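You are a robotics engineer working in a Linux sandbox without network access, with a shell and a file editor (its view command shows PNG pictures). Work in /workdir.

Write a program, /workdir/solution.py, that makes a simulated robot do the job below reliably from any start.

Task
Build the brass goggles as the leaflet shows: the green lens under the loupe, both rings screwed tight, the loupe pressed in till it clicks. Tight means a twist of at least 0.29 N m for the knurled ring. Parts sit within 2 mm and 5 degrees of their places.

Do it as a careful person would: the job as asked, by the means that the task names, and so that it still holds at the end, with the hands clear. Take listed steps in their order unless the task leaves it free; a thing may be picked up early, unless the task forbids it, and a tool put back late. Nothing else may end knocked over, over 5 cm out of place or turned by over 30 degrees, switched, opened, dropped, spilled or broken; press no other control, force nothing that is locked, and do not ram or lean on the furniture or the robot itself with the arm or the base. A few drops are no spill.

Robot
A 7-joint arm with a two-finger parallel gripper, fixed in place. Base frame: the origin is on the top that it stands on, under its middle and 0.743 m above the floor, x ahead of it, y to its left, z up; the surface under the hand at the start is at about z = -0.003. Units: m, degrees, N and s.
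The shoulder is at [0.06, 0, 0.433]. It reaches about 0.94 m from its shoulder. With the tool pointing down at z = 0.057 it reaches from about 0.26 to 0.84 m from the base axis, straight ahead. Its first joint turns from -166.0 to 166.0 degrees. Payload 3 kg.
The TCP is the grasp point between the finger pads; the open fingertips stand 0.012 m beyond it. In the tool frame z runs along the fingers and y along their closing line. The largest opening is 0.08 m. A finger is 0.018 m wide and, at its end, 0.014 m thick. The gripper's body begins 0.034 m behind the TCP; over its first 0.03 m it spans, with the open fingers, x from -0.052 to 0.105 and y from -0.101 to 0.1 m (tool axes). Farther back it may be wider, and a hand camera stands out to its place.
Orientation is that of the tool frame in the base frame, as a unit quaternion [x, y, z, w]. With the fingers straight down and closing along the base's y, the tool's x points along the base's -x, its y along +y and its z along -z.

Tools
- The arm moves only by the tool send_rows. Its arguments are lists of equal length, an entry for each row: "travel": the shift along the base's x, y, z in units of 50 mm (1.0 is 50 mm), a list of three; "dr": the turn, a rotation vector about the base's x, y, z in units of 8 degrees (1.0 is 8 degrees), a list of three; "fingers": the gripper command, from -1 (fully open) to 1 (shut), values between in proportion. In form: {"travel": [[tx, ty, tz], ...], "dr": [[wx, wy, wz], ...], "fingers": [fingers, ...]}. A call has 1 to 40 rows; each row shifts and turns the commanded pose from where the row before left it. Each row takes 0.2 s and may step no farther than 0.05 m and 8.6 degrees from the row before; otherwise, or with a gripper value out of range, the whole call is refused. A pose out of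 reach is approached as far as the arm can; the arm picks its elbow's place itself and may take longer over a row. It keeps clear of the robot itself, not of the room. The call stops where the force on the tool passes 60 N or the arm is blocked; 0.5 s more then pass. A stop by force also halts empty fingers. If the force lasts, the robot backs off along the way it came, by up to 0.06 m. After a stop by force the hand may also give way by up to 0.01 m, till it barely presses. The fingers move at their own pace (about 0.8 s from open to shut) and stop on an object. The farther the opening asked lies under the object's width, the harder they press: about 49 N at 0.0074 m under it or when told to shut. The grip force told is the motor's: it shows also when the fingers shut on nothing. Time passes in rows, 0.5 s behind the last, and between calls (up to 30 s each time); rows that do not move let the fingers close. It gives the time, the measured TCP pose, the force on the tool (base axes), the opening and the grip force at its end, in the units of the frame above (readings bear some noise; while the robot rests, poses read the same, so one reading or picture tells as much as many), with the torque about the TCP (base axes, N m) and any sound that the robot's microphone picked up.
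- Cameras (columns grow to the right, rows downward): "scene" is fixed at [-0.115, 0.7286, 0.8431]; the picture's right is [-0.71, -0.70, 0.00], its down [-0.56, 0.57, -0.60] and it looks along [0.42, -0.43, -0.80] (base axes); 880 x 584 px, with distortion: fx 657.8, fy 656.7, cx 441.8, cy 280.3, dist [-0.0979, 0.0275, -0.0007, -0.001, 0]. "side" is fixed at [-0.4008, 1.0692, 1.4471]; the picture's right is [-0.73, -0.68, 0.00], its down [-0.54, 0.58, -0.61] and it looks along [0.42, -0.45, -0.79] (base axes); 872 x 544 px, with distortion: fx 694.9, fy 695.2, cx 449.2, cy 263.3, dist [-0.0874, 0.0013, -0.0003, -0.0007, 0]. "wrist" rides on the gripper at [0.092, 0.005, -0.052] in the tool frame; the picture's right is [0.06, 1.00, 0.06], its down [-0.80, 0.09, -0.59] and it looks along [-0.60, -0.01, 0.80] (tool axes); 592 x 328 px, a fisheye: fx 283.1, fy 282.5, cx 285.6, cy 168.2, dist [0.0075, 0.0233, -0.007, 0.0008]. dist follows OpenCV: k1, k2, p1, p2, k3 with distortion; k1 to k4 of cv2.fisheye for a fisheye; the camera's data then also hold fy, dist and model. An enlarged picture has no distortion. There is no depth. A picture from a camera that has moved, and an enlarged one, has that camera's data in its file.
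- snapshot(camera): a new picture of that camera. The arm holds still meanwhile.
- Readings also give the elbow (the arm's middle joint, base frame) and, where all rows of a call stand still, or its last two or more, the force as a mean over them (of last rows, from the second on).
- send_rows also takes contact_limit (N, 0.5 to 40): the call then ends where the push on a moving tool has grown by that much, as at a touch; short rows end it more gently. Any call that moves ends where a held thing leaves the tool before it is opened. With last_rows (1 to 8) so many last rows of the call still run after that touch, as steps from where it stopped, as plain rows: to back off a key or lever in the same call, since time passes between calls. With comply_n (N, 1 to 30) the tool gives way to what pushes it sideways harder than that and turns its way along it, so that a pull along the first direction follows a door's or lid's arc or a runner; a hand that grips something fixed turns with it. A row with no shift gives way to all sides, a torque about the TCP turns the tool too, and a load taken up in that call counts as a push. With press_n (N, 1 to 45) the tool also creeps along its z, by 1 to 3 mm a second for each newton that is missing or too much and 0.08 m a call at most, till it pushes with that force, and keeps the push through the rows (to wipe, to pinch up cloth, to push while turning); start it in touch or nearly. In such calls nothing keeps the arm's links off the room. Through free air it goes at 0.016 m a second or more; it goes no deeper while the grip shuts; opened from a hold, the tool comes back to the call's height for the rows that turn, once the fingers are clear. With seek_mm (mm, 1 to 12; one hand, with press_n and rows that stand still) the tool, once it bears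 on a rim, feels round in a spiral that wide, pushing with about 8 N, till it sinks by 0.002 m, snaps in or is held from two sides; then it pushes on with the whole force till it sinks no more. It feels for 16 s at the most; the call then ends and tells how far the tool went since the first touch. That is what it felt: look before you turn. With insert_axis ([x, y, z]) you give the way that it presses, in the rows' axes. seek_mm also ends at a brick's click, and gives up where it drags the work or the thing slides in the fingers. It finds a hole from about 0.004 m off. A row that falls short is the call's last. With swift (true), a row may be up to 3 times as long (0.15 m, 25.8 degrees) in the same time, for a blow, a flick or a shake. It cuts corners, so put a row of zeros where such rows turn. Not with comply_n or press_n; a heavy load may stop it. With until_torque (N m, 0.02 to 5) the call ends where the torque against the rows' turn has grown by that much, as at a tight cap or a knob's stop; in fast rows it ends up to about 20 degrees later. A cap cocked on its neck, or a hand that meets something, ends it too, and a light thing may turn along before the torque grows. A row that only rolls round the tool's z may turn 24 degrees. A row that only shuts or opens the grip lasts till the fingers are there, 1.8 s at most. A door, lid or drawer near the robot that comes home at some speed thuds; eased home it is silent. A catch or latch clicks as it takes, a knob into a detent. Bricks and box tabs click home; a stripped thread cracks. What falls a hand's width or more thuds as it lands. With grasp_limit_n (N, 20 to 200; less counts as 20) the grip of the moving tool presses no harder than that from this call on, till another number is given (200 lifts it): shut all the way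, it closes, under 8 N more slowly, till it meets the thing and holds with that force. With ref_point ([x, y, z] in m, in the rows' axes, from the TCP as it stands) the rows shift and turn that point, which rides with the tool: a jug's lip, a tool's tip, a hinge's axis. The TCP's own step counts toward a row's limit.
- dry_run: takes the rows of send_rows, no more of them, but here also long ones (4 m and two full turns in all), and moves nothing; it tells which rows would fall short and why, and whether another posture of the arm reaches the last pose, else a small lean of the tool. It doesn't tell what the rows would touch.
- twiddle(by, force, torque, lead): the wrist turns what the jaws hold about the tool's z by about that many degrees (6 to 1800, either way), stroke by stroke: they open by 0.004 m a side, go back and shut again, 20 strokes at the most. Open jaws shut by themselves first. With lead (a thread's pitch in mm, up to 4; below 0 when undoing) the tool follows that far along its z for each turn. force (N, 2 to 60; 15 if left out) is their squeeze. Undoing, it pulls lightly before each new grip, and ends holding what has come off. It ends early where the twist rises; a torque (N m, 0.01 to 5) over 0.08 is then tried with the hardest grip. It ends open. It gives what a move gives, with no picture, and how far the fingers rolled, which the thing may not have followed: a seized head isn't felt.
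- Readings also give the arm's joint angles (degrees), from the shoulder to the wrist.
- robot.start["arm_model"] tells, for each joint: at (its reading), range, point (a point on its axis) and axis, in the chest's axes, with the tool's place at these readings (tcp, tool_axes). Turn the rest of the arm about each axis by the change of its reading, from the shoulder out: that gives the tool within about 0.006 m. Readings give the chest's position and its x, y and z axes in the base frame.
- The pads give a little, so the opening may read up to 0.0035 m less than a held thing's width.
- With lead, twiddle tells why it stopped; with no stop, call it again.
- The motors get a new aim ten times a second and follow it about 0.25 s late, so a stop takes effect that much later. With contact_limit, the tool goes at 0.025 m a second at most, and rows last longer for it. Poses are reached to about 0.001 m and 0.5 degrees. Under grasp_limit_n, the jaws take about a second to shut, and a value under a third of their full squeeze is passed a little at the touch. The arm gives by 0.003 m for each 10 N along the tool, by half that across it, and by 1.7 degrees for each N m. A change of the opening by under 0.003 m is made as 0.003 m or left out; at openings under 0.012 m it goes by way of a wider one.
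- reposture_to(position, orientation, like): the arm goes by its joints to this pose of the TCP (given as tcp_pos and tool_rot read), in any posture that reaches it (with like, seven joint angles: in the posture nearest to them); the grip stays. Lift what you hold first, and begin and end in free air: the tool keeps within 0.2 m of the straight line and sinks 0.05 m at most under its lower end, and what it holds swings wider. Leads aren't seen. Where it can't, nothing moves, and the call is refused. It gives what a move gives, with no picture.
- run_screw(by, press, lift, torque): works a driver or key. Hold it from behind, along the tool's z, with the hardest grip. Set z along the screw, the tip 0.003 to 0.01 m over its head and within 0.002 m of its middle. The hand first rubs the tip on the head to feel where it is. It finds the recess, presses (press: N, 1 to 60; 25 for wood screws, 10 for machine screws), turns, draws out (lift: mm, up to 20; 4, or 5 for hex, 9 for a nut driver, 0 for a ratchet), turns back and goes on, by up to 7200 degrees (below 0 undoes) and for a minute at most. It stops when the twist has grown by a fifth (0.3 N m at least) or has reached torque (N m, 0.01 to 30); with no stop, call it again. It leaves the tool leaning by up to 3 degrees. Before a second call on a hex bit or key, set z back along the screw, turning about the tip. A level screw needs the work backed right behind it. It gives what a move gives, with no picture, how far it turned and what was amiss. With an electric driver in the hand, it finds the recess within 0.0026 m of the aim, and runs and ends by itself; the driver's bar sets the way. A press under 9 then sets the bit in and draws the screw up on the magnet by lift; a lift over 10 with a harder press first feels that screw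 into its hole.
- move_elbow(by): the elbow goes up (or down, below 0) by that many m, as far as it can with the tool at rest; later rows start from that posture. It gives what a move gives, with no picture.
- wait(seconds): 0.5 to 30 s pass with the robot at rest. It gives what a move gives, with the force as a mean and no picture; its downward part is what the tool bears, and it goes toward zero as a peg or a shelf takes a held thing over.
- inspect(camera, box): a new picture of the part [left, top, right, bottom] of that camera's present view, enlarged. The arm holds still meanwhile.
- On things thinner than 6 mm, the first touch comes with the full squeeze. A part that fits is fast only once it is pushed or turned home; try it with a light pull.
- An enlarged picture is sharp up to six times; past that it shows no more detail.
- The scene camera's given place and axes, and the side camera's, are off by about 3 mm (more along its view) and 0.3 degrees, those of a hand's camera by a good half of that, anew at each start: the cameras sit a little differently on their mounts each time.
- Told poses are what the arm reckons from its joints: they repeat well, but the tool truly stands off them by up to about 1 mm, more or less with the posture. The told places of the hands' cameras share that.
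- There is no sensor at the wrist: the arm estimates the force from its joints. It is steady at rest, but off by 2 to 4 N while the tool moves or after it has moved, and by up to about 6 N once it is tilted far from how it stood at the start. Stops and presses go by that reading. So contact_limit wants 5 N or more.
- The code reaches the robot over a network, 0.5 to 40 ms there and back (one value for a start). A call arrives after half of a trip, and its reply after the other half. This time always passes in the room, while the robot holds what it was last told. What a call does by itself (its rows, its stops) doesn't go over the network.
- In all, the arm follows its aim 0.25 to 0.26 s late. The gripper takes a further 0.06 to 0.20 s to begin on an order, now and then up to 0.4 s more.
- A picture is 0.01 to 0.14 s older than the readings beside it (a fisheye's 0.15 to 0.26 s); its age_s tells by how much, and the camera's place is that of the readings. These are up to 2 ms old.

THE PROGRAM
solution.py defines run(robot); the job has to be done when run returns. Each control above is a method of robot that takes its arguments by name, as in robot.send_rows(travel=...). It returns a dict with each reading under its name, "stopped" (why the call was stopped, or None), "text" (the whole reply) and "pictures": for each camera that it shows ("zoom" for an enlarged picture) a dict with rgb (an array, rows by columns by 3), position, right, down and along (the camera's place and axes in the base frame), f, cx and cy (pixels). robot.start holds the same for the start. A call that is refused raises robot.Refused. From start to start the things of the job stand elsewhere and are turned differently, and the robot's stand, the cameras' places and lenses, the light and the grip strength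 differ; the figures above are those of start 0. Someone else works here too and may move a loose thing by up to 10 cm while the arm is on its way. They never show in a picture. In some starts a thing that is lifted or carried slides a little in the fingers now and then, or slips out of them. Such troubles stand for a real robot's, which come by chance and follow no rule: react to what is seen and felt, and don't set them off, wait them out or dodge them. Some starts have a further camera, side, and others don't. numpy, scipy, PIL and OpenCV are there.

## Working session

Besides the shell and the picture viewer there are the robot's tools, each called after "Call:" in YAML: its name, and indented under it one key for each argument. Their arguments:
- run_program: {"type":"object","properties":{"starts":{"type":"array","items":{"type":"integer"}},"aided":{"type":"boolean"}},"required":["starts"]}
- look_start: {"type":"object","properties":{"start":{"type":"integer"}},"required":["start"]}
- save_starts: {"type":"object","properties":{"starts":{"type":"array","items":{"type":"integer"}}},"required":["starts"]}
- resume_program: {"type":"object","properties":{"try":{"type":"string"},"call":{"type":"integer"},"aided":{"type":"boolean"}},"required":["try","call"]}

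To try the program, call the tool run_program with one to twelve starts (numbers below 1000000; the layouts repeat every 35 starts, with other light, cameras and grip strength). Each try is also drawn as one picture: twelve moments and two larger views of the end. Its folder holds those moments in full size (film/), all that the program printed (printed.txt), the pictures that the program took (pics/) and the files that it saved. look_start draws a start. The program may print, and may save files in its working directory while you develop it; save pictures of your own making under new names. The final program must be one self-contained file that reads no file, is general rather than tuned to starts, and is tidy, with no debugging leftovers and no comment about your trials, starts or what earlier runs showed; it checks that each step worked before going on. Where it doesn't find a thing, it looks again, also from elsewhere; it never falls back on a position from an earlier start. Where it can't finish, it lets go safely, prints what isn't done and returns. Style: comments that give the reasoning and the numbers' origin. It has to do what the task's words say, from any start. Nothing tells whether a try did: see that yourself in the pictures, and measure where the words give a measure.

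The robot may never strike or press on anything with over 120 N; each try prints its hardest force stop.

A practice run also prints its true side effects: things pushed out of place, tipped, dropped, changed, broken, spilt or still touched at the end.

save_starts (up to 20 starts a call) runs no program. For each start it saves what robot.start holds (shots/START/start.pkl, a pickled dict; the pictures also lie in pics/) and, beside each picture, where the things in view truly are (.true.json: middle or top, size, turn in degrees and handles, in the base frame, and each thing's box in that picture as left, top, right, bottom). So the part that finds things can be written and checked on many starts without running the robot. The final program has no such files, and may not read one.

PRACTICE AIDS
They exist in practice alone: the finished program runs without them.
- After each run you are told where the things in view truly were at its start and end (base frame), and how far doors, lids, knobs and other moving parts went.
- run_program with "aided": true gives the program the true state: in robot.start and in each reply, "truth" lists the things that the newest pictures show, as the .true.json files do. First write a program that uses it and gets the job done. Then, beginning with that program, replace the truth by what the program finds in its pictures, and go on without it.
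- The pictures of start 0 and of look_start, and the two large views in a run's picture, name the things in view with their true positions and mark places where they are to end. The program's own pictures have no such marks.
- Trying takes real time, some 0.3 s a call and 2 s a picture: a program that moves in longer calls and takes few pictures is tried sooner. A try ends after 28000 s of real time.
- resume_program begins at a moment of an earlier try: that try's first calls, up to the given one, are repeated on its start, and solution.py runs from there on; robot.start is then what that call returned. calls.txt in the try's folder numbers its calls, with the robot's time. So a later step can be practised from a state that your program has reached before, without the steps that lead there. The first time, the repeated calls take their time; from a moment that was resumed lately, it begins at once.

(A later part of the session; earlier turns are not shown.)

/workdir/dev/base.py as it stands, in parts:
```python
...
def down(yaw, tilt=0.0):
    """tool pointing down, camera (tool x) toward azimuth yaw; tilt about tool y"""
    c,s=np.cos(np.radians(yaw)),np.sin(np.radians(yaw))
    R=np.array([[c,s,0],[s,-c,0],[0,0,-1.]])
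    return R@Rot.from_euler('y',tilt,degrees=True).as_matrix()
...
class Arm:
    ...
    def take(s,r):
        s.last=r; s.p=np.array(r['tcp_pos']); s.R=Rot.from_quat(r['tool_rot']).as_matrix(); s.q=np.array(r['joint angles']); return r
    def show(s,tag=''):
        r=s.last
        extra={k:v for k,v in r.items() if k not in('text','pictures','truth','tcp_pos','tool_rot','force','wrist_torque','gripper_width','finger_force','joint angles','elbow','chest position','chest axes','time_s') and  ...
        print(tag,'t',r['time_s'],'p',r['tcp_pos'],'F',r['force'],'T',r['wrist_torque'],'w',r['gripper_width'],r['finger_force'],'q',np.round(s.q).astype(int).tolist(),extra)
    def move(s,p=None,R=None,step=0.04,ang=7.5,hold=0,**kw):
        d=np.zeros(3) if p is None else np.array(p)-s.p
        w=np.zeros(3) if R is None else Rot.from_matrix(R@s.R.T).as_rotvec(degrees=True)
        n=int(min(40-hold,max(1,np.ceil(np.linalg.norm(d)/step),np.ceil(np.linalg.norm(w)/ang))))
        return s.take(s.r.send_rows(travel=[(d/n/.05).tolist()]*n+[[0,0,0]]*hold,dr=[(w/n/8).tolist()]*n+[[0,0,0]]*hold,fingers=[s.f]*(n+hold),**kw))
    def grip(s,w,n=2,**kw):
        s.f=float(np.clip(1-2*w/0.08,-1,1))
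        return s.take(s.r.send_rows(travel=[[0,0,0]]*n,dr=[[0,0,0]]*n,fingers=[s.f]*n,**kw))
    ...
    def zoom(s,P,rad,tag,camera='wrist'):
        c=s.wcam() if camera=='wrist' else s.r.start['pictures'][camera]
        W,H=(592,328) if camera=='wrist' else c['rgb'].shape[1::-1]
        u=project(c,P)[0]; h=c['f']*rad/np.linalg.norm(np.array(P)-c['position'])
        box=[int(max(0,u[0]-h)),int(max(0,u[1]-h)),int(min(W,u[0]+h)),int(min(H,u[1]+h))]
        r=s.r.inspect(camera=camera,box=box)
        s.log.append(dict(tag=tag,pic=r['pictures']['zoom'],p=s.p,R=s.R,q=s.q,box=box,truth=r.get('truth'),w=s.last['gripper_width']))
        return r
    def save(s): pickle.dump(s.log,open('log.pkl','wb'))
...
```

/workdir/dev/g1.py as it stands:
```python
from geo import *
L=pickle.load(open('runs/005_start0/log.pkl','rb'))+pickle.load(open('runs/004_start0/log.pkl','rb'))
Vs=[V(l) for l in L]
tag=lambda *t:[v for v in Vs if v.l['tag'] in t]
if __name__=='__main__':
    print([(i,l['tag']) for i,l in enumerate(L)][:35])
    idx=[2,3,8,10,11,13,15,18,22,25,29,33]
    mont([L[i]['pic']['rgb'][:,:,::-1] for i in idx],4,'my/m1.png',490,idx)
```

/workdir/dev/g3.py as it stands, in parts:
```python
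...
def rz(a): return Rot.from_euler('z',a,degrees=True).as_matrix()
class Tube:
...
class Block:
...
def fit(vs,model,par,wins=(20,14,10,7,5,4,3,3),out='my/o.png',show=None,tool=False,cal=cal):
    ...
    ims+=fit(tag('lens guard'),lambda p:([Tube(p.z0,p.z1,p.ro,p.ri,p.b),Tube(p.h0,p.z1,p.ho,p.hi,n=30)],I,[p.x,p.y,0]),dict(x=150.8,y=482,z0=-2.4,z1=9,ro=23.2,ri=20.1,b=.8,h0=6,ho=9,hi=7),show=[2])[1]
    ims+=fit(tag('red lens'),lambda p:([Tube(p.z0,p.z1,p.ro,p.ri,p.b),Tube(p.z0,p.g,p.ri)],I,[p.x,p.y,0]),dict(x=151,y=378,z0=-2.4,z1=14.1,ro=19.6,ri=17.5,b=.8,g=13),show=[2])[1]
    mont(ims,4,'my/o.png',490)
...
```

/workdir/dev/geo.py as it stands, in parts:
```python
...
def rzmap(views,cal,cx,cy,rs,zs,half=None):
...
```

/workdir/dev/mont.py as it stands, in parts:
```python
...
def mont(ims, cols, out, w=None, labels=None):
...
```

View /workdir/my/o.png

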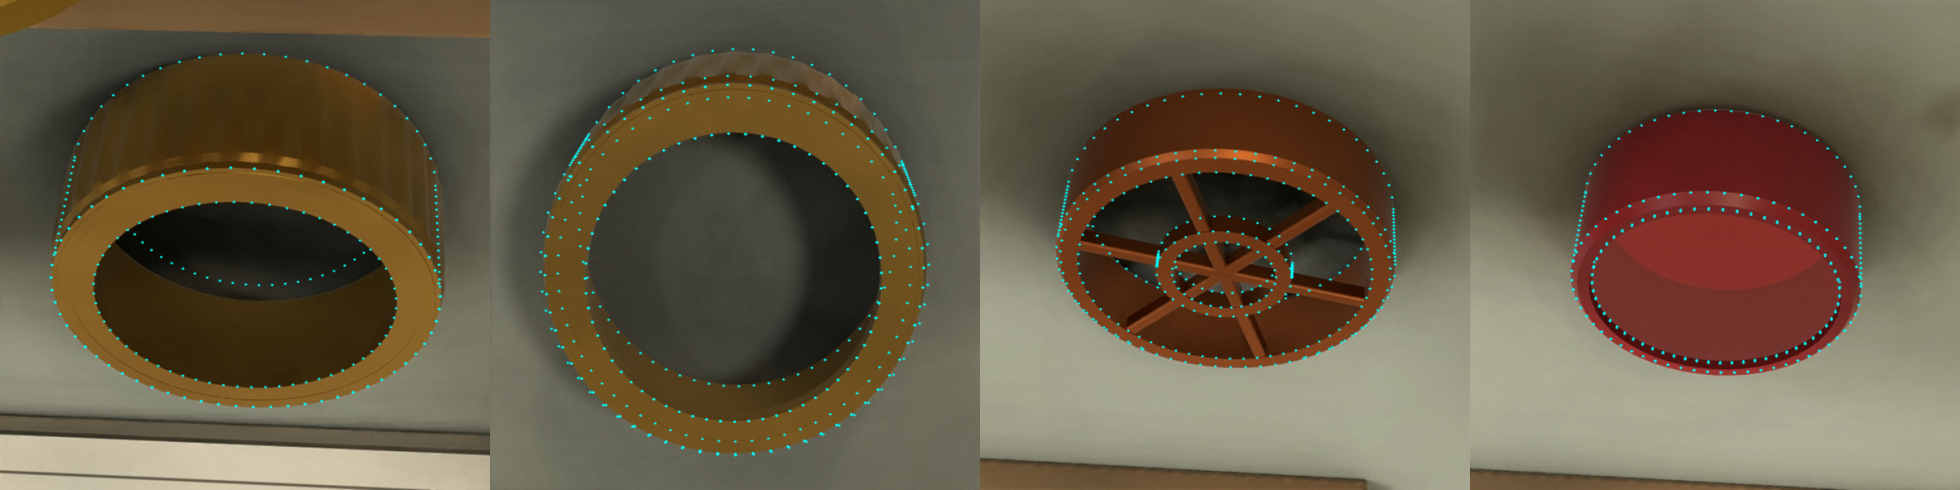

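```bash
cd /workdir; cat > dev/g4.py <<'E'
from g3 import *
from scipy.ndimage import maximum_filter
I=np.eye(3); ims=[]
def sock(z0,z1,o,i,at,hide=True):
    w=(o-i)/2; m=(o+i)/2
    class S(Block):
        def dist(s,P): return np.maximum(Block.dist(s,P),i-abs(P[...,:2]-at).max(-1))
        def edges(s,eye):
            a=Block.edges(s,eye); b=Block(z1-8,z1,i,i,at).edges(eye); return np.vstack([a[0],b[0]]),np.vstack([a[1],b[1]])
    return S(z0,z1,o,o,at)
def frame(p):
    s=[Tube(9.5,p.z1,p.ro,p.ri,p.b,p.bi,(k*p.d,0)) for k in(-1,1)]+[Tube(9.5,p.zl,p.ri+.5,p.rl,0,0,(k*p.d,0)) for k in(-1,1)]+[Tube(9.4,p.zg,p.rg,20,at=(k*p.d,0)) for k in(-1,1)]
    return s+[sock(p.s0,p.s1,p.so,p.si,np.array([p.sx,p.sy]))],rz(p.yaw),[p.x,p.y,0]
r,i=fit(tag('cup','frame'),frame,dict(x=278.9,y=386.2,yaw=-86,d=39.6,z1=36,ro=23.2,ri=20.2,b=1,bi=.8,zl=27,rl=17,zg=12,rg=24.5,s0=12,s1=25.1,so=6,si=3.7,sx=64.4,sy=24.5),show=[4,10]); ims+=i
def peaks(vs,x,y,rs,zs):
    m=rzmap(vs,cal,x*1e-3,y*1e-3,rs*1e-3,zs*1e-3); pk=np.argwhere((m==maximum_filter(m,3)))
    print([(round(float(rs[b]),1),round(float(zs[a]),1),round(float(m[a,b]),2)) for a,b in sorted(pk,key=lambda k:-m[tuple(k)])[:14]])
c=rz(r['yaw'])@[r['d'],0,0]+[r['x'],r['y'],0]
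peaks(tag('cup','frame'),c[0],c[1],np.arange(14,27,.15),np.arange(8,38,.2))
peaks(tag('red lens'),151.42,378.29,np.arange(14,22,.15),np.arange(-4,16,.2))
def loupe(p):
    z=np.array([316.97,98.17,2.84])-[332.96,153.01,2.75]; z/=np.linalg.norm(z); x=np.array([346.6,104.93,23.72])-[332.96,153.01,2.75]; x-=x@z*z; x/=np.linalg.norm(x)
    R=np.c_[x,np.cross(z,x),z]@Rot.from_rotvec([p.a,p.b,p.c],degrees=True).as_matrix()
    return [Tube(p.k0,59.5,p.kr,0,p.kb,n=30),Tube(p.c1,p.k0,p.sr,n=12),Block(p.c0,p.c1,p.ch,p.ch,turn=45),Block(p.p0,p.c0,p.ph,p.ph,turn=45),Block(p.t0,p.t0+.01,p.th,p.th,turn=45),
       Tube(p.l0,p.l1,p.lo,p.li,at=(p.ld,0),n=40),Block(p.a0,p.a1,9,p.ah,(14,0))],R,np.array([p.x,p.y,p.z])-R[:,2]*59.5
ims+=fit(tag('loupe'),loupe,dict(x=316.97,y=98.17,z=2.84,a=0,b=0,c=0,k0=42,kr=6.2,kb=1,sr=2.3,c0=11,c1=12.5,ch=4.3,ph=3.2,p0=3,t0=1,th=2.3,l0=43,l1=48,lo=12.5,li=10.8,ld=34.5,a0=44,a1=47,ah=1.5),wins=(25,20,20,14,14,10,7,7,7,5,4,3,3),show=[0,2,5])[1]
def stand(p):
    return [Block(-2.6,p.z1,p.hx,p.hy,(p.px,p.py)),sock(p.z1,p.s1,p.so,p.si,np.zeros(2)),Tube(p.z1,p.t1,p.tr,at=(p.tx,p.ty),n=30)],rz(p.yaw),[p.x,p.y,0]
ims+=fit(tag('stand','loupe'),stand,dict(x=383.84,y=102.5,yaw=-86,z1=9.5,hx=45,hy=35,px=-.3,py=0,s1=21.6,so=6.7,si=3.7,t1=51.3,tr=5.5,tx=-23,ty=-22.5),wins=(20,14,10,7,7,7,5,4,3,3),show=[9])[1]
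def fingers(p,v):
    w=v.l['w']*500
    s=[Block(p.z0,p.z1,p.hx,(p.y1-p.y0)/2,(0,k*(w+(p.y0+p.y1)/2)+p.y)) for k in(-1,1)]
    h=[Block(-40,p.z1,p.hx,3,(0,k*(w+p.y1+3))) for k in(-1,1)]
    for b in h: b.hide=1
    return s+h,v.R,v.p*1e3
ims+=fit(tag('fingers'),fingers,dict(z0=-8,z1=10,hx=8.7,y0=0,y1=8,y=0),tool=True,wins=(40,30,20,14,10,7,7,7,5,4,3,3),show=[2,8])[1]
mont(ims,4,'my/o.png',490)
E
time python3 dev/g4.py
```

```text
{'x': 279.17, 'y': 385.96, 'yaw': -86.01, 'd': 39.32, 'z1': 36.89, 'ro': 23.31, 'ri': 19.92, 'b': -0.02, 'bi': 0.92, 'zl': 28.79, 'rl': 17.44, 'zg': 11.27, 'rg': 24.43, 's0': 10.62, 's1': 26.36, 'so': 6.29, 'si': 3.19, 'sx': 63.56, 'sy': 24.23} 0.4844351361529317
[(20.0, 35.8, 0.83), (20.8, 37.0, 0.81), (23.3, 36.8, 0.79), (15.4, 21.8, 0.77), (17.3, 29.0, 0.72), (17.0, 19.4, 0.71), (23.8, 31.6, 0.68), (24.4, 32.8, 0.64), (21.4, 34.0, 0.63), (22.6, 12.8, 0.62), (23.5, 15.6, 0.62), (24.2, 10.6, 0.62), (23.5, 9.0, 0.6), (23.2, 8.8, 0.6)]
[(19.7, 12.8, 0.79), (17.0, 14.0, 0.75), (18.7, 14.0, 0.65), (16.7, 13.2, 0.63), (19.0, 10.8, 0.48), (18.8, 10.0, 0.47), (19.7, -1.2, 0.46), (17.9, 12.4, 0.46), (17.5, 10.4, 0.46), (17.0, 11.0, 0.46), (19.3, -3.2, 0.45), (19.4, -2.8, 0.45), (18.8, -4.0, 0.45), (19.9, 9.2, 0.45)]
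{'x': 317.0, 'y': 95.84, 'z': 4.85, 'a': -1.54, 'b': 1.71, 'c': -1.82, 'k0': 40.53, 'kr': 6.46, 'kb': 0.82, 'sr': 2.57, 'c0': 11.7, 'c1': 11.79, 'ch': 4.45, 'ph': 3.06, 'p0': 0.73, 't0': 0.14, 'th': 2.19, 'l0': 40.9, 'l1': 46.06, 'lo': 13.33, 'li': 11.26, 'ld': 32.17, 'a0': 42.38, 'a1': 44.91, 'ah': 2.01} 0.5211846233659473
{'x': 384.25, 'y': 102.75, 'yaw': -85.96, 'z1': 10.08, 'hx': 45.12, 'hy': 34.82, 'px': -0.0, 'py': -0.09, 's1': 22.0, 'so': 7.56, 'si': 4.42, 't1': 51.3, 'tr': 6.16, 'tx': -22.76, 'ty': -22.74} 0.4942978286453872
{'z0': -5.61, 'z1': 9.61, 'hx': 8.85, 'y0': -0.01, 'y1': 9.45, 'y': 0.11} 0.46977500549643314
real	1m13.495s
user	1m30.331s
sys	0m0.545s
```

View /workdir/my/o.png

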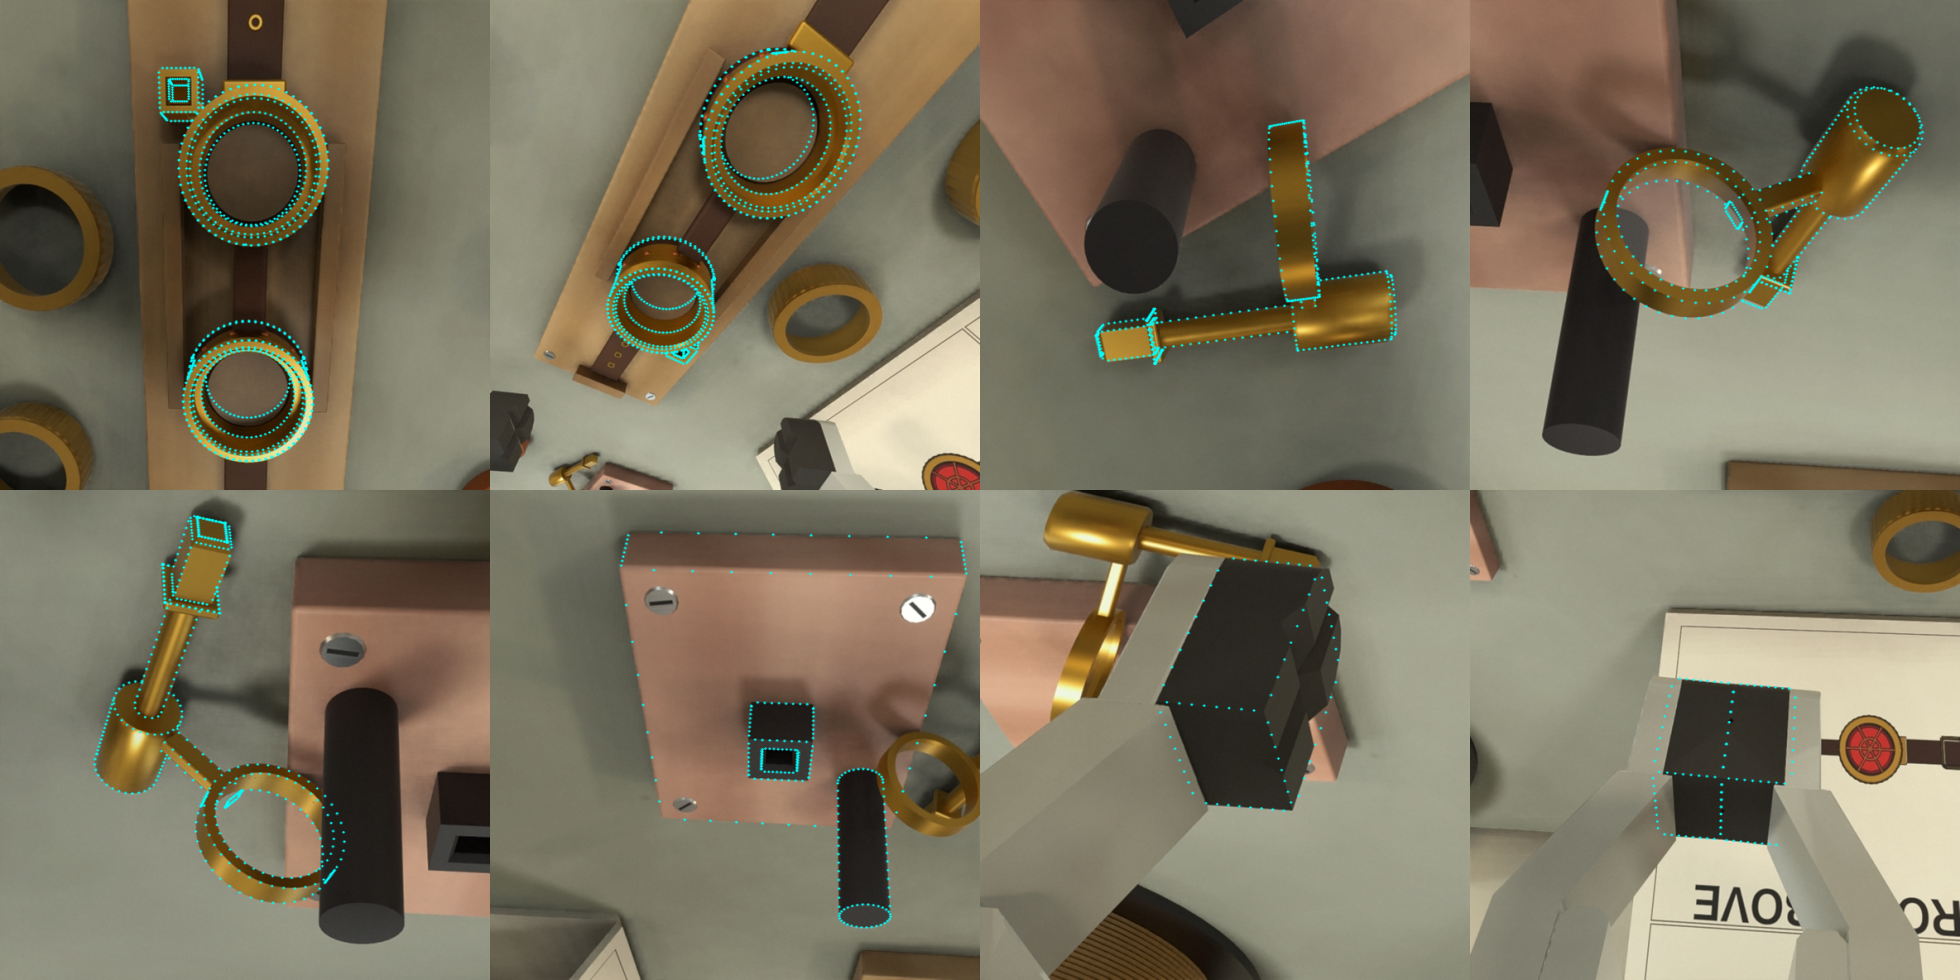

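```bash
cd /workdir
cat > dev/e3.py <<'E'
import sys
def run(robot):
    a=Arm(robot); S=robot.start; sys.stdout=open('out.txt','w',buffering=1)
    T=-0.0026; u=np.array([np.cos(np.radians(-86.01)),np.sin(np.radians(-86.01))]); cup=np.array([.27917,.38596])-u*.0393; top=.0369
    R=down(220)
    def fine(p,R):
        for i in range(4):
            a.move(p,R,hold=1); e=(a.p-p)*1e3; er=Rot.from_matrix(a.R@R.T).as_rotvec(degrees=True); print('   fine',e.round(2),er.round(2))
            if np.linalg.norm(e[:2])<.15: break
    def pick(xy,g,d):
        a.move([*xy,.12],R); a.grip(d+.014); a.move([*xy,.04],R); fine(np.r_[xy,T+g+.012],R); a.grip(0,grasp_limit_n=30); a.show('grip'); a.move([*xy,.09],R); a.show('lift'); a.zoom(a.p+[0,0,-.012],.035,'held')
    def place(g,zb,zend):
        a.move([*cup,.09],R); fine(np.r_[cup,zb+.003+g+.012],R); a.zoom(np.r_[cup,top+.005],.04,'over'); a.show('over')
        a.move(a.p+[0,0,zend+g+.012-.003-a.p[2]],step=.002,contact_limit=7); a.show('want %.4f'%(zend+g+.012))
    def leave(d):
        a.grip(d+.012); a.move([*cup,.10],R); a.zoom(np.r_[cup,top+.005],.04,'after'); a.zoom(np.r_[cup,top+.005],.06,'after','scene')
        print([(t['name'],t['centre'],t['tilt'],t['yaw']) for t in a.log[-1]['truth'] if abs(t['centre'][0]-cup[0])<.02])
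    a.move([.3,.3,.25],down(180))
    pick([.15142,.37829],.0095,.0393); place(.0095,top,top-.0083); leave(.0393)
    pick([.1508,.48196],.002,.0465); place(.002,top+.0083,top); leave(.0465)
    pick([.3624,.3762],.005,.0538); place(.005,top+.0114,top-.007)
    for i in range(3):
        a.take(robot.twiddle(by=360,force=20,torque=0.36,lead=2)); a.show('tw')
    leave(.0538)
    for yaw in(225,135):
        a.move([.1,.5,.3],down(yaw)); a.zoom(a.p+[0,0,.08],.16,'hand','scene')
    a.save()
E
sed -i "s/'chest position','chest axes','time_s') and v is not None}/'chest position','chest axes','time_s','mean force') and v is not None and not k.startswith(('joints al','stopped in'))}/" dev/base.py
cat dev/base.py dev/e3.py > solution.py
cat > dev/last.py <<'E'
import pickle,sys,glob
sys.path.insert(0,'/workdir/dev'); from mont import mont
d=sorted(glob.glob('/workdir/runs/*'))[-1]; L=pickle.load(open(d+'/log.pkl','rb'))
idx=[int(x) for x in sys.argv[3:]] or range(len(L))
mont([L[i]['pic']['rgb'][:,:,::-1] for i in idx],int(sys.argv[1]),'/workdir/my/o.png',int(sys.argv[2]),[f"{i} {L[i]['tag']}" for i in idx])
E
```

```text
(no output)
```

Call:
run_program:
  starts: [0]
  aided: true

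```text
start 0: the program ran to its end; ended at 158 s after 64 calls; force stops 0; side effects: none; picture: runs/006_start0/film.png
truly, at the start (base frame, m): red lens middle [0.151, 0.378, 0.005], turned -117.0 degrees; lens guard middle [0.151, 0.482, 0.003], turned -40.0 degrees; green lens middle [0.285, 0.625, 0.005], turned -166.0 degrees; lens guard middle [0.255, 0.128, 0.003], turned 128.0 degrees; knurled ring middle [0.371, 0.475, 0.007], turned 155.0 degrees; knurled ring middle [0.362, 0.376, 0.007], turned 155.0 degrees; clip-on loupe middle [0.341, 0.12, 0.015], turned 164.0 degrees; leaflet middle [0.52, 0.476, 0.139], turned -85.0 degrees; gold filament spool middle [0.603, -0.013, 0.027], turned -89.0 degrees; goggle frame middle [0.282, 0.386, 0.023], turned -86.0 degrees; rivet box middle [0.374, -0.119, 0.021], turned 14.0 degrees
truly, at the end (base frame, m): red lens middle [0.277, 0.425, 0.036], turned -118.0 degrees; lens guard middle [0.159, 0.477, 0.003], turned -36.0 degrees; green lens middle [0.285, 0.625, 0.005], turned -166.0 degrees; lens guard middle [0.255, 0.128, 0.003], turned 128.0 degrees; knurled ring middle [0.371, 0.475, 0.007], turned 155.0 degrees; knurled ring middle [0.277, 0.425, 0.041], turned -169.0 degrees; clip-on loupe middle [0.341, 0.12, 0.015], turned 164.0 degrees; goggle frame middle [0.283, 0.386, 0.023], turned -86.0 degrees
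```

```bash
cd /workdir; d=$(ls -d runs/* | tail -1); sed 's/; the commanded pose now.*got//' $d/out.txt | cut -c1-500; python3 dev/last.py 5 390
```

```text
   fine [-0.02 -0.29 -0.8 ] [-0.22 -0.08 -0.38]
   fine [0.08 0.31 0.5 ] [-0.18 -0.19  0.24]
   fine [0.18 0.31 0.5 ] [ 0.18  0.19 -0.38]
   fine [ 0.08  0.41 -0.6 ] [-0.18 -0.19  0.24]
grip t 11.3 p [0.1514, 0.3787, 0.0183] F [-1.8, 0.7, 0.1] T [-0.02, -0.31, 0.14] w 0.0381 27.4 q [76, 42, -6, 144, -33, -7, 64] {}
lift t 12.3 p [0.1516, 0.3775, 0.0904] F [-0.2, 0.0, 2.1] T [0.03, -0.08, -0.08] w 0.0381 27.2 q [66, 27, 3, 152, -32, 2, 61] {}
   fine [-0.14  0.04 -0.  ] [-0.14 -0.29 -0.23]
over t 14.6 p [0.2763, 0.4252, 0.0614] F [0.6, -1.1, 0.2] T [0.15, 0.01, 0.06] w 0.0381 27.7 q [50, 37, 8, 134, -30, 10, 46] {}
want 0.0501 t 17.0 p [0.2763, 0.4254, 0.0493] F [-0.4, 0.3, 1.1] T [-0.04, -0.16, 0.05] w 0.0381 28.5 q [51, 39, 6, 133, -30, 9, 46] {'stopped': "stopped in row 8: the force on the tool changed by as much as was asked"}
[('red lens', [0.276, 0.425, 0.036], 0, -117.0), ('green lens', [0.285, 0.625, 0.005], 0, -166.0), ('goggle frame', [0.282, 0.386, 0.023], 0, -86.0)]
   fine [-0.1  -0.66 -0.3 ] [0.39 0.26 0.13]
   fine [-0.1   0.84  0.1 ] [0.   0.   0.13]
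   fine [0.7  0.14 0.1 ] [ 0.    0.   -0.38]
   fine [-0.8  -0.76  0.  ] [0.   0.   0.13]
grip t 28.3 p [0.15, 0.4812, 0.0113] F [0.2, 0.2, 2.1] T [0.07, -0.01, 0.05] w 0.0449 27.7 q [69, 47, 5, 127, -30, 7, 62] {}
lift t 29.4 p [0.1513, 0.482, 0.0906] F [0.0, -0.6, 0.2] T [0.09, -0.01, 0.08] w 0.0306 0.0 q [64, 34, 11, 134, -26, 15, 59] {'stopped': 'stopped in row 2: the held thing left the tool; the commanded pose is now the measured one'}
   fine [ 0.26 -0.26  1.1 ] [-0.14 -0.29 -0.01]
   fine [-0.04  0.14 -0.4 ] [ 0.07  0.15 -0.01]
over t 34.1 p [0.2764, 0.4253, 0.0618] F [0.6, -0.3, 1.0] T [-0.03, 0.02, 0.01] w 0.0 0.1 q [50, 37, 8, 134, -29, 10, 44] {}
want 0.0509 t 35.7 p [0.2772, 0.4261, 0.0571] F [-0.4, -1.8, 6.1] T [-0.1, -0.13, 0.02] w 0.0 0.1 q [50, 38, 8, 134, -29, 10, 45] {'stopped': "stopped in row 5: the force on the tool changed by as much as was asked"}
[('red lens', [0.277, 0.425, 0.036], 0, -117.0), ('green lens', [0.285, 0.625, 0.005], 0, -166.0), ('goggle frame', [0.282, 0.386, 0.023], 0, -86.0)]
   fine [-0.2  0.3  0.5] [ 0.1   0.4  -0.01]
   fine [-0.4  0.2 -0.8] [-0.03 -0.25 -0.01]
   fine [ 0.2 -0.3  0.6] [-0.29  0.14 -0.01]
   fine [-0.5  0.1 -0.6] [-0.03 -0.25 -0.01]
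grip t 46.6 p [0.3623, 0.3762, 0.014] F [-0.7, -1.4, 1.6] T [0.04, -0.06, 0.04] w 0.053 28.5 q [42, 46, 4, 129, -29, 6, 34] {}
lift t 47.6 p [0.3621, 0.3768, 0.0901] F [1.0, -1.9, -0.9] T [0.01, 0.05, -0.07] w 0.053 28.0 q [37, 33, 10, 135, -26, 13, 31] {}
   fine [-0.14 -0.06  0.1 ] [ 0.25 -0.03 -0.12]
   fine [-0.14  0.04  0.1 ] [-0.1  -0.4  -0.12]
over t 50.6 p [0.2763, 0.4252, 0.0684] F [1.8, -0.1, 1.8] T [0.0, 0.28, 0.04] w 0.053 28.0 q [51, 36, 7, 135, -27, 10, 44] {}
want 0.0469 t 53.5 p [0.2769, 0.4254, 0.0525] F [-0.6, -1.6, 1.2] T [0.16, -0.1, 0.01] w 0.053 28.2 q [52, 39, 6, 134, -27, 8, 44] {'stopped': "stopped in row 12: the force on the tool changed by as much as was asked"}
tw t 82.3 p [0.2765, 0.4248, 0.0508] F [0.7, 1.8, 1.3] T [-0.25, -0.04, 0.02] w 0.0673 0.1 q [58, 39, 2, 134, -15, 8, 35] {'fingers rolled': 360.0, 'strokes': 4}
tw t 111.7 p [0.2771, 0.4257, 0.0494] F [0.0, 0.5, 1.2] T [0.0, -0.15, 0.05] w 0.0683 0.1 q [60, 39, 1, 134, -11, 7, 33] {'fingers rolled': 360.0, 'strokes': 4}
tw t 149.5 p [0.2769, 0.4259, 0.048] F [-0.6, -0.2, 1.6] T [0.05, -0.09, 0.07] w 0.0677 0.0 q [59, 39, 2, 134, -11, 7, 26] {'stopped': 'the twist at the wrist rose to the torque asked for', 'fingers rolled': 329.0, 'strokes': 5}
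[('red lens', [0.277, 0.425, 0.036], 0, -118.0), ('green lens', [0.285, 0.625, 0.005], 0, -166.0), ('knurled ring', [0.277, 0.425, 0.041], 0, -169.0), ('goggle frame', [0.283, 0.386, 0.023], 0, -86.0)]
```

View /workdir/my/o.png

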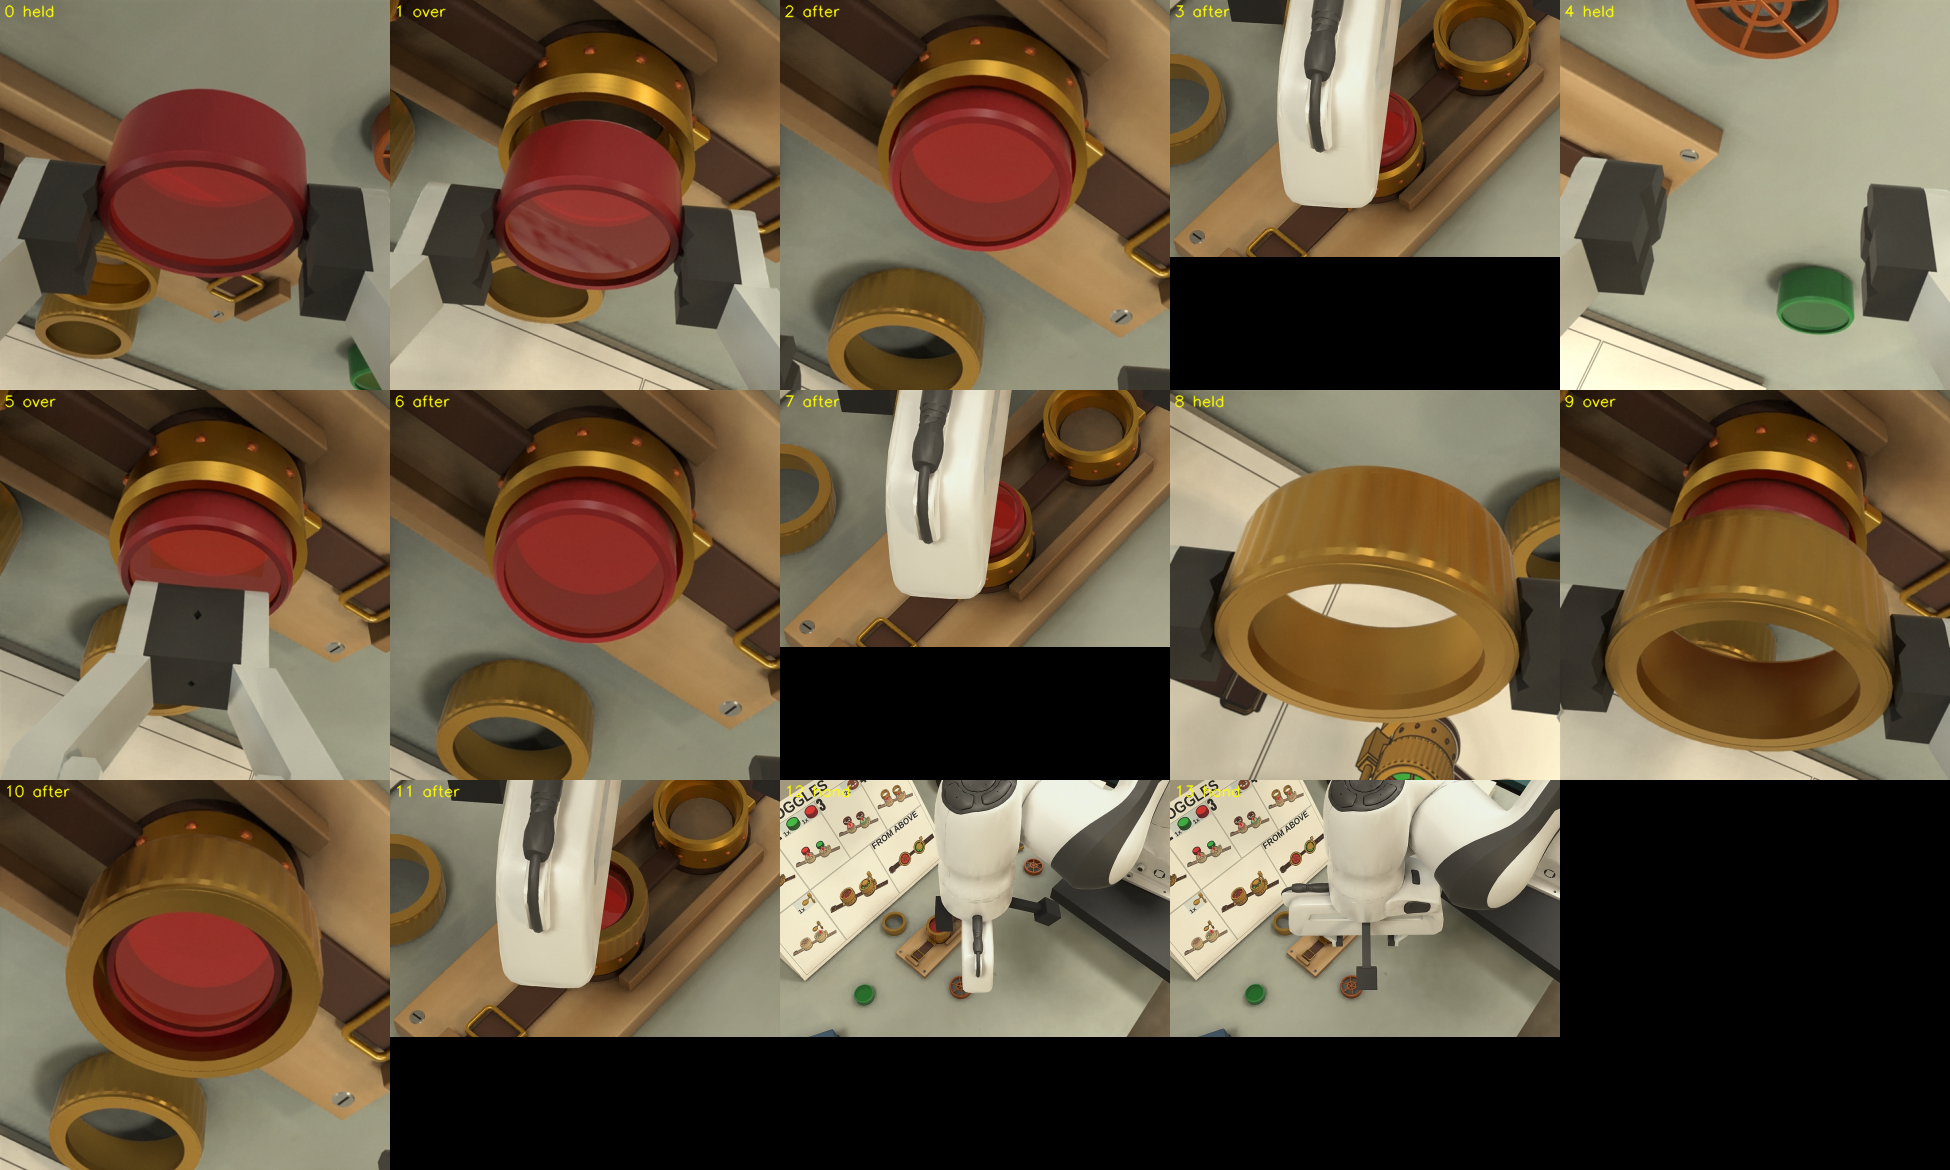

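```bash
cd /workdir
cat > dev/e4.py <<'E'
import sys
def run(robot):
    a=Arm(robot); S=robot.start; sys.stdout=open('out.txt','w',buffering=1); np.set_printoptions(suppress=True,precision=2,linewidth=200)
    R=down(220); p=np.array([.276,.425,.08]); a.move([.3,.3,.25],down(180)); a.move(p,R,hold=3)
    def step(d,n=1,hold=0,**kw):
        a.take(robot.send_rows(travel=[(np.array(d)/50/n).tolist()]*n+[[0,0,0]]*hold,dr=[[0,0,0]]*(n+hold),fingers=[-1]*(n+hold),**kw))
    for ax in(0,1,2):
        for sz in(.2,-.2,.5,-.5):
            p0=a.p; o=[]
            for i in range(5):
                step(np.eye(3)[ax]*sz); o.append((a.p-p0)*1e3)
            print(ax,sz,np.array(o).T.round(1).tolist())
    p0=a.p;o=[]
    for i in range(4): step([0,0,0]); o.append((a.p-p0)*1e3)
    print('zero',np.array(o).T.round(1).tolist())
    for kw in({},dict(contact_limit=8)):
        step([0,0,20],2); p0=a.p;o=[]
        for i in range(8): step([0,0,-2.5],**kw); o.append((a.p-p0)*1e3)
        print('down',np.array(o).T.round(1).tolist())
    rec=[]
    for P,yaw,tilt in(([.3,.3,.25],180,0),([.1,.6,.2],250,0),([.1,.6,.05],250,0),([.1,.6,.2],330,0),([.1,.5,.2],330,30),([.35,.1,.25],270,0),([.35,.1,.25],270,60),([.35,.1,.15],270,60),([.35,.1,.25],180,0)):
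        q=a.q;p=a.p;R=a.R; a.move(P,down(yaw,tilt)); a.show(); rec.append((q,p,R,a.q,a.p,a.R))
    a.log.append(rec)
    print(robot.dry_run(travel=[[-2,0,-4.6]],dr=[[0,0,0]],fingers=[-1]))
    print(robot.dry_run(travel=[[0,0,-1]],dr=[[0,0,0]],fingers=[-1]))
    for P,yaw,tilt,like in(([.1,.6,.2],260,0,[85,20,0,120,0,40,0]),([.1,.6,.2],260,0,[55,20,30,120,-15,40,0]),([.1,.6,.205],260,0,[55,20,30,120,-15,40,0]),([.35,.1,.25],0,0,[20,0,0,150,0,30,-160]),([.35,.1,.25],90,0,[20,0,0,150,0,30,110])):
        try:
            a.take(robot.reposture_to(position=P,orientation=Rot.from_matrix(down(yaw,tilt)).as_quat().tolist(),like=like)); a.show(like)
        except robot.Refused as e: print('refused',e)
    a.save()
E
cat dev/base.py dev/e4.py > solution.py
```

```text
(no output)
```

Call:
run_program:
  starts: [0]
  aided: true

```text
start 0: the program ran to its end; ended at 99 s after 100 calls; force stops 0; side effects: none; picture: runs/007_start0/film.png
truly, at the start (base frame, m): red lens middle [0.151, 0.378, 0.005], turned -117.0 degrees; lens guard middle [0.151, 0.482, 0.003], turned -40.0 degrees; green lens middle [0.285, 0.625, 0.005], turned -166.0 degrees; lens guard middle [0.255, 0.128, 0.003], turned 128.0 degrees; knurled ring middle [0.371, 0.475, 0.007], turned 155.0 degrees; knurled ring middle [0.362, 0.376, 0.007], turned 155.0 degrees; clip-on loupe middle [0.341, 0.12, 0.015], turned 164.0 degrees; leaflet middle [0.52, 0.476, 0.139], turned -85.0 degrees; gold filament spool middle [0.603, -0.013, 0.027], turned -89.0 degrees; goggle frame middle [0.282, 0.386, 0.023], turned -86.0 degrees; rivet box middle [0.374, -0.119, 0.021], turned 14.0 degrees
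truly, at the end (base frame, m): red lens middle [0.151, 0.378, 0.005], turned -117.0 degrees; lens guard middle [0.151, 0.482, 0.003], turned -40.0 degrees; green lens middle [0.285, 0.625, 0.005], turned -166.0 degrees; lens guard middle [0.255, 0.128, 0.003], turned 128.0 degrees; knurled ring middle [0.371, 0.475, 0.007], turned 155.0 degrees; knurled ring middle [0.362, 0.376, 0.007], turned 155.0 degrees; clip-on loupe middle [0.341, 0.12, 0.015], turned 164.0 degrees; rivet box middle [0.374, -0.119, 0.021], turned 14.0 degrees; gold filament spool middle [0.603, -0.013, 0.027], turned -89.0 degrees; goggle frame middle [0.282, 0.386, 0.023], turned -86.0 degrees; leaflet middle [0.52, 0.476, 0.139], turned -85.0 degrees
```

```bash
cd /workdir; d=$(ls -d runs/* | tail -1); sed 's/; the commanded pose now.*got//; s/ F .* q / q /' $d/out.txt | cut -c1-700
```

```text
0 0.2 [[0.0, 0.1, 0.0, 0.0, 0.6], [0.1, 0.0, 0.0, 0.0, 0.0], [0.1, 0.1, 0.1, 0.1, 0.0]]
0 -0.2 [[0.0, 0.1, 0.1, 0.1, -1.6], [0.1, 0.1, 0.1, 0.1, -0.1], [0.1, 0.1, 0.1, 0.1, 0.0]]
0 0.5 [[1.1, 2.4, 2.3, 2.3, 3.5], [0.2, 0.1, 0.0, 0.0, -0.1], [0.9, 0.7, 0.7, 0.7, 0.9]]
0 -0.5 [[-0.7, -0.7, -1.6, -2.1, -2.6], [0.7, 0.6, -0.3, 0.6, 0.1], [0.0, -0.1, -0.2, 0.0, -0.1]]
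1 0.2 [[0.2, 0.2, 0.2, 0.0, 0.0], [0.2, 0.2, 0.2, 1.7, 1.6], [-0.3, -0.3, -0.3, -0.1, -0.1]]
1 -0.2 [[0.0, 0.0, 0.0, -0.2, -0.2], [0.1, 0.1, -1.1, -1.1, -1.1], [0.0, 0.0, -0.2, -0.4, -0.4]]
1 0.5 [[0.0, 0.0, -0.2, -0.2, -0.2], [0.0, 0.0, 1.5, 1.4, 1.4], [0.0, 0.0, 0.1, 0.1, 0.1]]
1 -0.5 [[0.0, 0.0, 0.1, 0.2, 0.2], [0.0, 0.0, -1.4, -1.3, -1.3], [0.0, 0.0, -0.1, 0.0, 0.0]]
2 0.2 [[0.0, 0.0, 0.1, 0.1, 0.1], [0.0, 0.0, 0.0, 0.0, 0.0], [0.0, 0.0, 1.1, 1.0, 1.0]]
2 -0.2 [[0.0, 0.0, 0.0, 0.0, -0.1], [0.0, 0.0, 0.0, 0.0, -0.1], [0.0, 0.0, 0.0, 0.0, -1.2]]
2 0.5 [[0.0, 0.0, 0.0, 0.0, 0.2], [0.2, 0.1, 0.3, 0.2, 0.2], [1.2, 1.0, 1.8, 1.7, 3.0]]
2 -0.5 [[0.0, -0.2, -0.2, -0.2, -0.2], [0.0, 0.0, 0.0, -0.1, -0.1], [-0.1, -1.1, -1.0, -2.2, -2.1]]
zero [[0.0, 0.0, 0.0, 0.0], [0.0, 0.0, 0.0, 0.0], [0.0, -0.1, -0.1, -0.1]]
down [[0.7, 0.4, 0.2, 0.1, 0.1, 0.3, 0.2, 0.4], [0.8, 0.5, 0.6, 0.6, 0.9, 0.8, 0.9, 0.6], [-2.4, -5.4, -7.8, -9.8, -12.3, -14.9, -17.5, -20.4]]
down [[0.2, 0.1, 0.1, 0.1, 0.2, 0.5, 0.4, 0.6], [0.2, 0.1, 0.2, 0.3, 0.3, 0.5, 0.6, 0.3], [-2.9, -5.5, -7.7, -10.2, -12.4, -15.0, -17.7, -19.9]]
 t 65.6 p [0.2987, 0.2995, 0.2493] q [35, -8, 17, 159, 6, 28, 47] {}
 t 68.1 p [0.0998, 0.6002, 0.1994] q [58, 32, 29, 115, -25, 39, 33] {}
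 t 69.4 p [0.1004, 0.6003, 0.0508] q [66, 51, 18, 108, -34, 26, 38] {}
 t 72.2 p [0.1008, 0.6001, 0.2013] q [44, 38, 44, 114, -39, 43, -39] {}
 t 73.5 p [0.0998, 0.5002, 0.2001] q [56, 29, 38, 122, -48, 64, -24] {}
 t 76.6 p [0.3496, 0.1, 0.2504] q [35, -22, -20, 172, -15, 29, -61] {}
 t 79.0 p [0.3499, 0.1008, 0.2507] q [35, 6, 7, 149, -41, 79, -18] {}
 t 80.1 p [0.3496, 0.0997, 0.149] q [34, 24, 6, 144, -47, 70, -8] {}
 t 83.4 p [0.3496, 0.099, 0.2502] q [22, -21, -4, 173, -3, 28, 21] {}
{'stopped': None, 'text': "would fall short: row 1 (row 1: the arm would meet the robot's body; short by 0.016 m and 0.0 degrees; no clear posture reaches the last pose from here; it does with the tool turned by [-11.0, 11.0, 0.0] degrees about the base axes)", 'would fall short': "row 1 (row 1: the arm would meet the robot's body; short by 0.016 m and 0.0 degrees; no clear posture reaches the last pose from here; it does with the tool turned by [-11.0, 11.0, 0.0] degrees about the base axes)", 'truth': [{'name': 'red lens', 'centre': [0.151, 0.378, 0.005], 'size': [0.039, 0.039, 0.017], 'yaw': -117.0, 'tilt': 0, 'foot_top_z': [-0.003, 0.014]}, {'name': 'lens guard', 'centre': [0.151, 0.482,
{'stopped': None, 'text': 'every row is in reach', 'every row is in reach': '', 'truth': [{'name': 'red lens', 'centre': [0.151, 0.378, 0.005], 'size': [0.039, 0.039, 0.017], 'yaw': -117.0, 'tilt': 0, 'foot_top_z': [-0.003, 0.014]}, {'name': 'lens guard', 'centre': [0.151, 0.482, 0.003], 'size': [0.046, 0.046, 0.011], 'yaw': -40.0, 'tilt': 0, 'foot_top_z': [-0.003, 0.008]}, {'name': 'green lens', 'centre': [0.285, 0.625, 0.005], 'size': [0.039, 0.039, 0.017], 'yaw': -166.0, 'tilt': 0, 'foot_top_z': [-0.003, 0.014]}, {'name': 'lens guard', 'centre': [0.255, 0.128, 0.003], 'size': [0.046, 0.046, 0.011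], 'yaw': 128.0, 'tilt': 0, 'foot_top_z': [-0.003, 0.008]}, {'name': 'knurled ring', 'centre':
[85, 20, 0, 120, 0, 40, 0] t 85.9 p [0.099, 0.6006, 0.1991] q [85, 29, 1, 116, -1, 36, 7] {}
[55, 20, 30, 120, -15, 40, 0] t 87.1 p [0.1006, 0.5999, 0.2] q [70, 30, 16, 116, -13, 36, 15] {}
[55, 20, 30, 120, -15, 40, 0] t 87.8 p [0.1005, 0.5998, 0.2052] q [70, 29, 16, 116, -13, 37, 15] {}
[20, 0, 0, 150, 0, 30, -160] t 92.5 p [0.3499, 0.1, 0.2504] q [33, -22, -18, 173, -14, 28, -151] {}
[20, 0, 0, 150, 0, 30, 110] t 99.0 p [0.3502, 0.0999, 0.2501] q [2, -22, 22, 172, 16, 29, 98] {}
```

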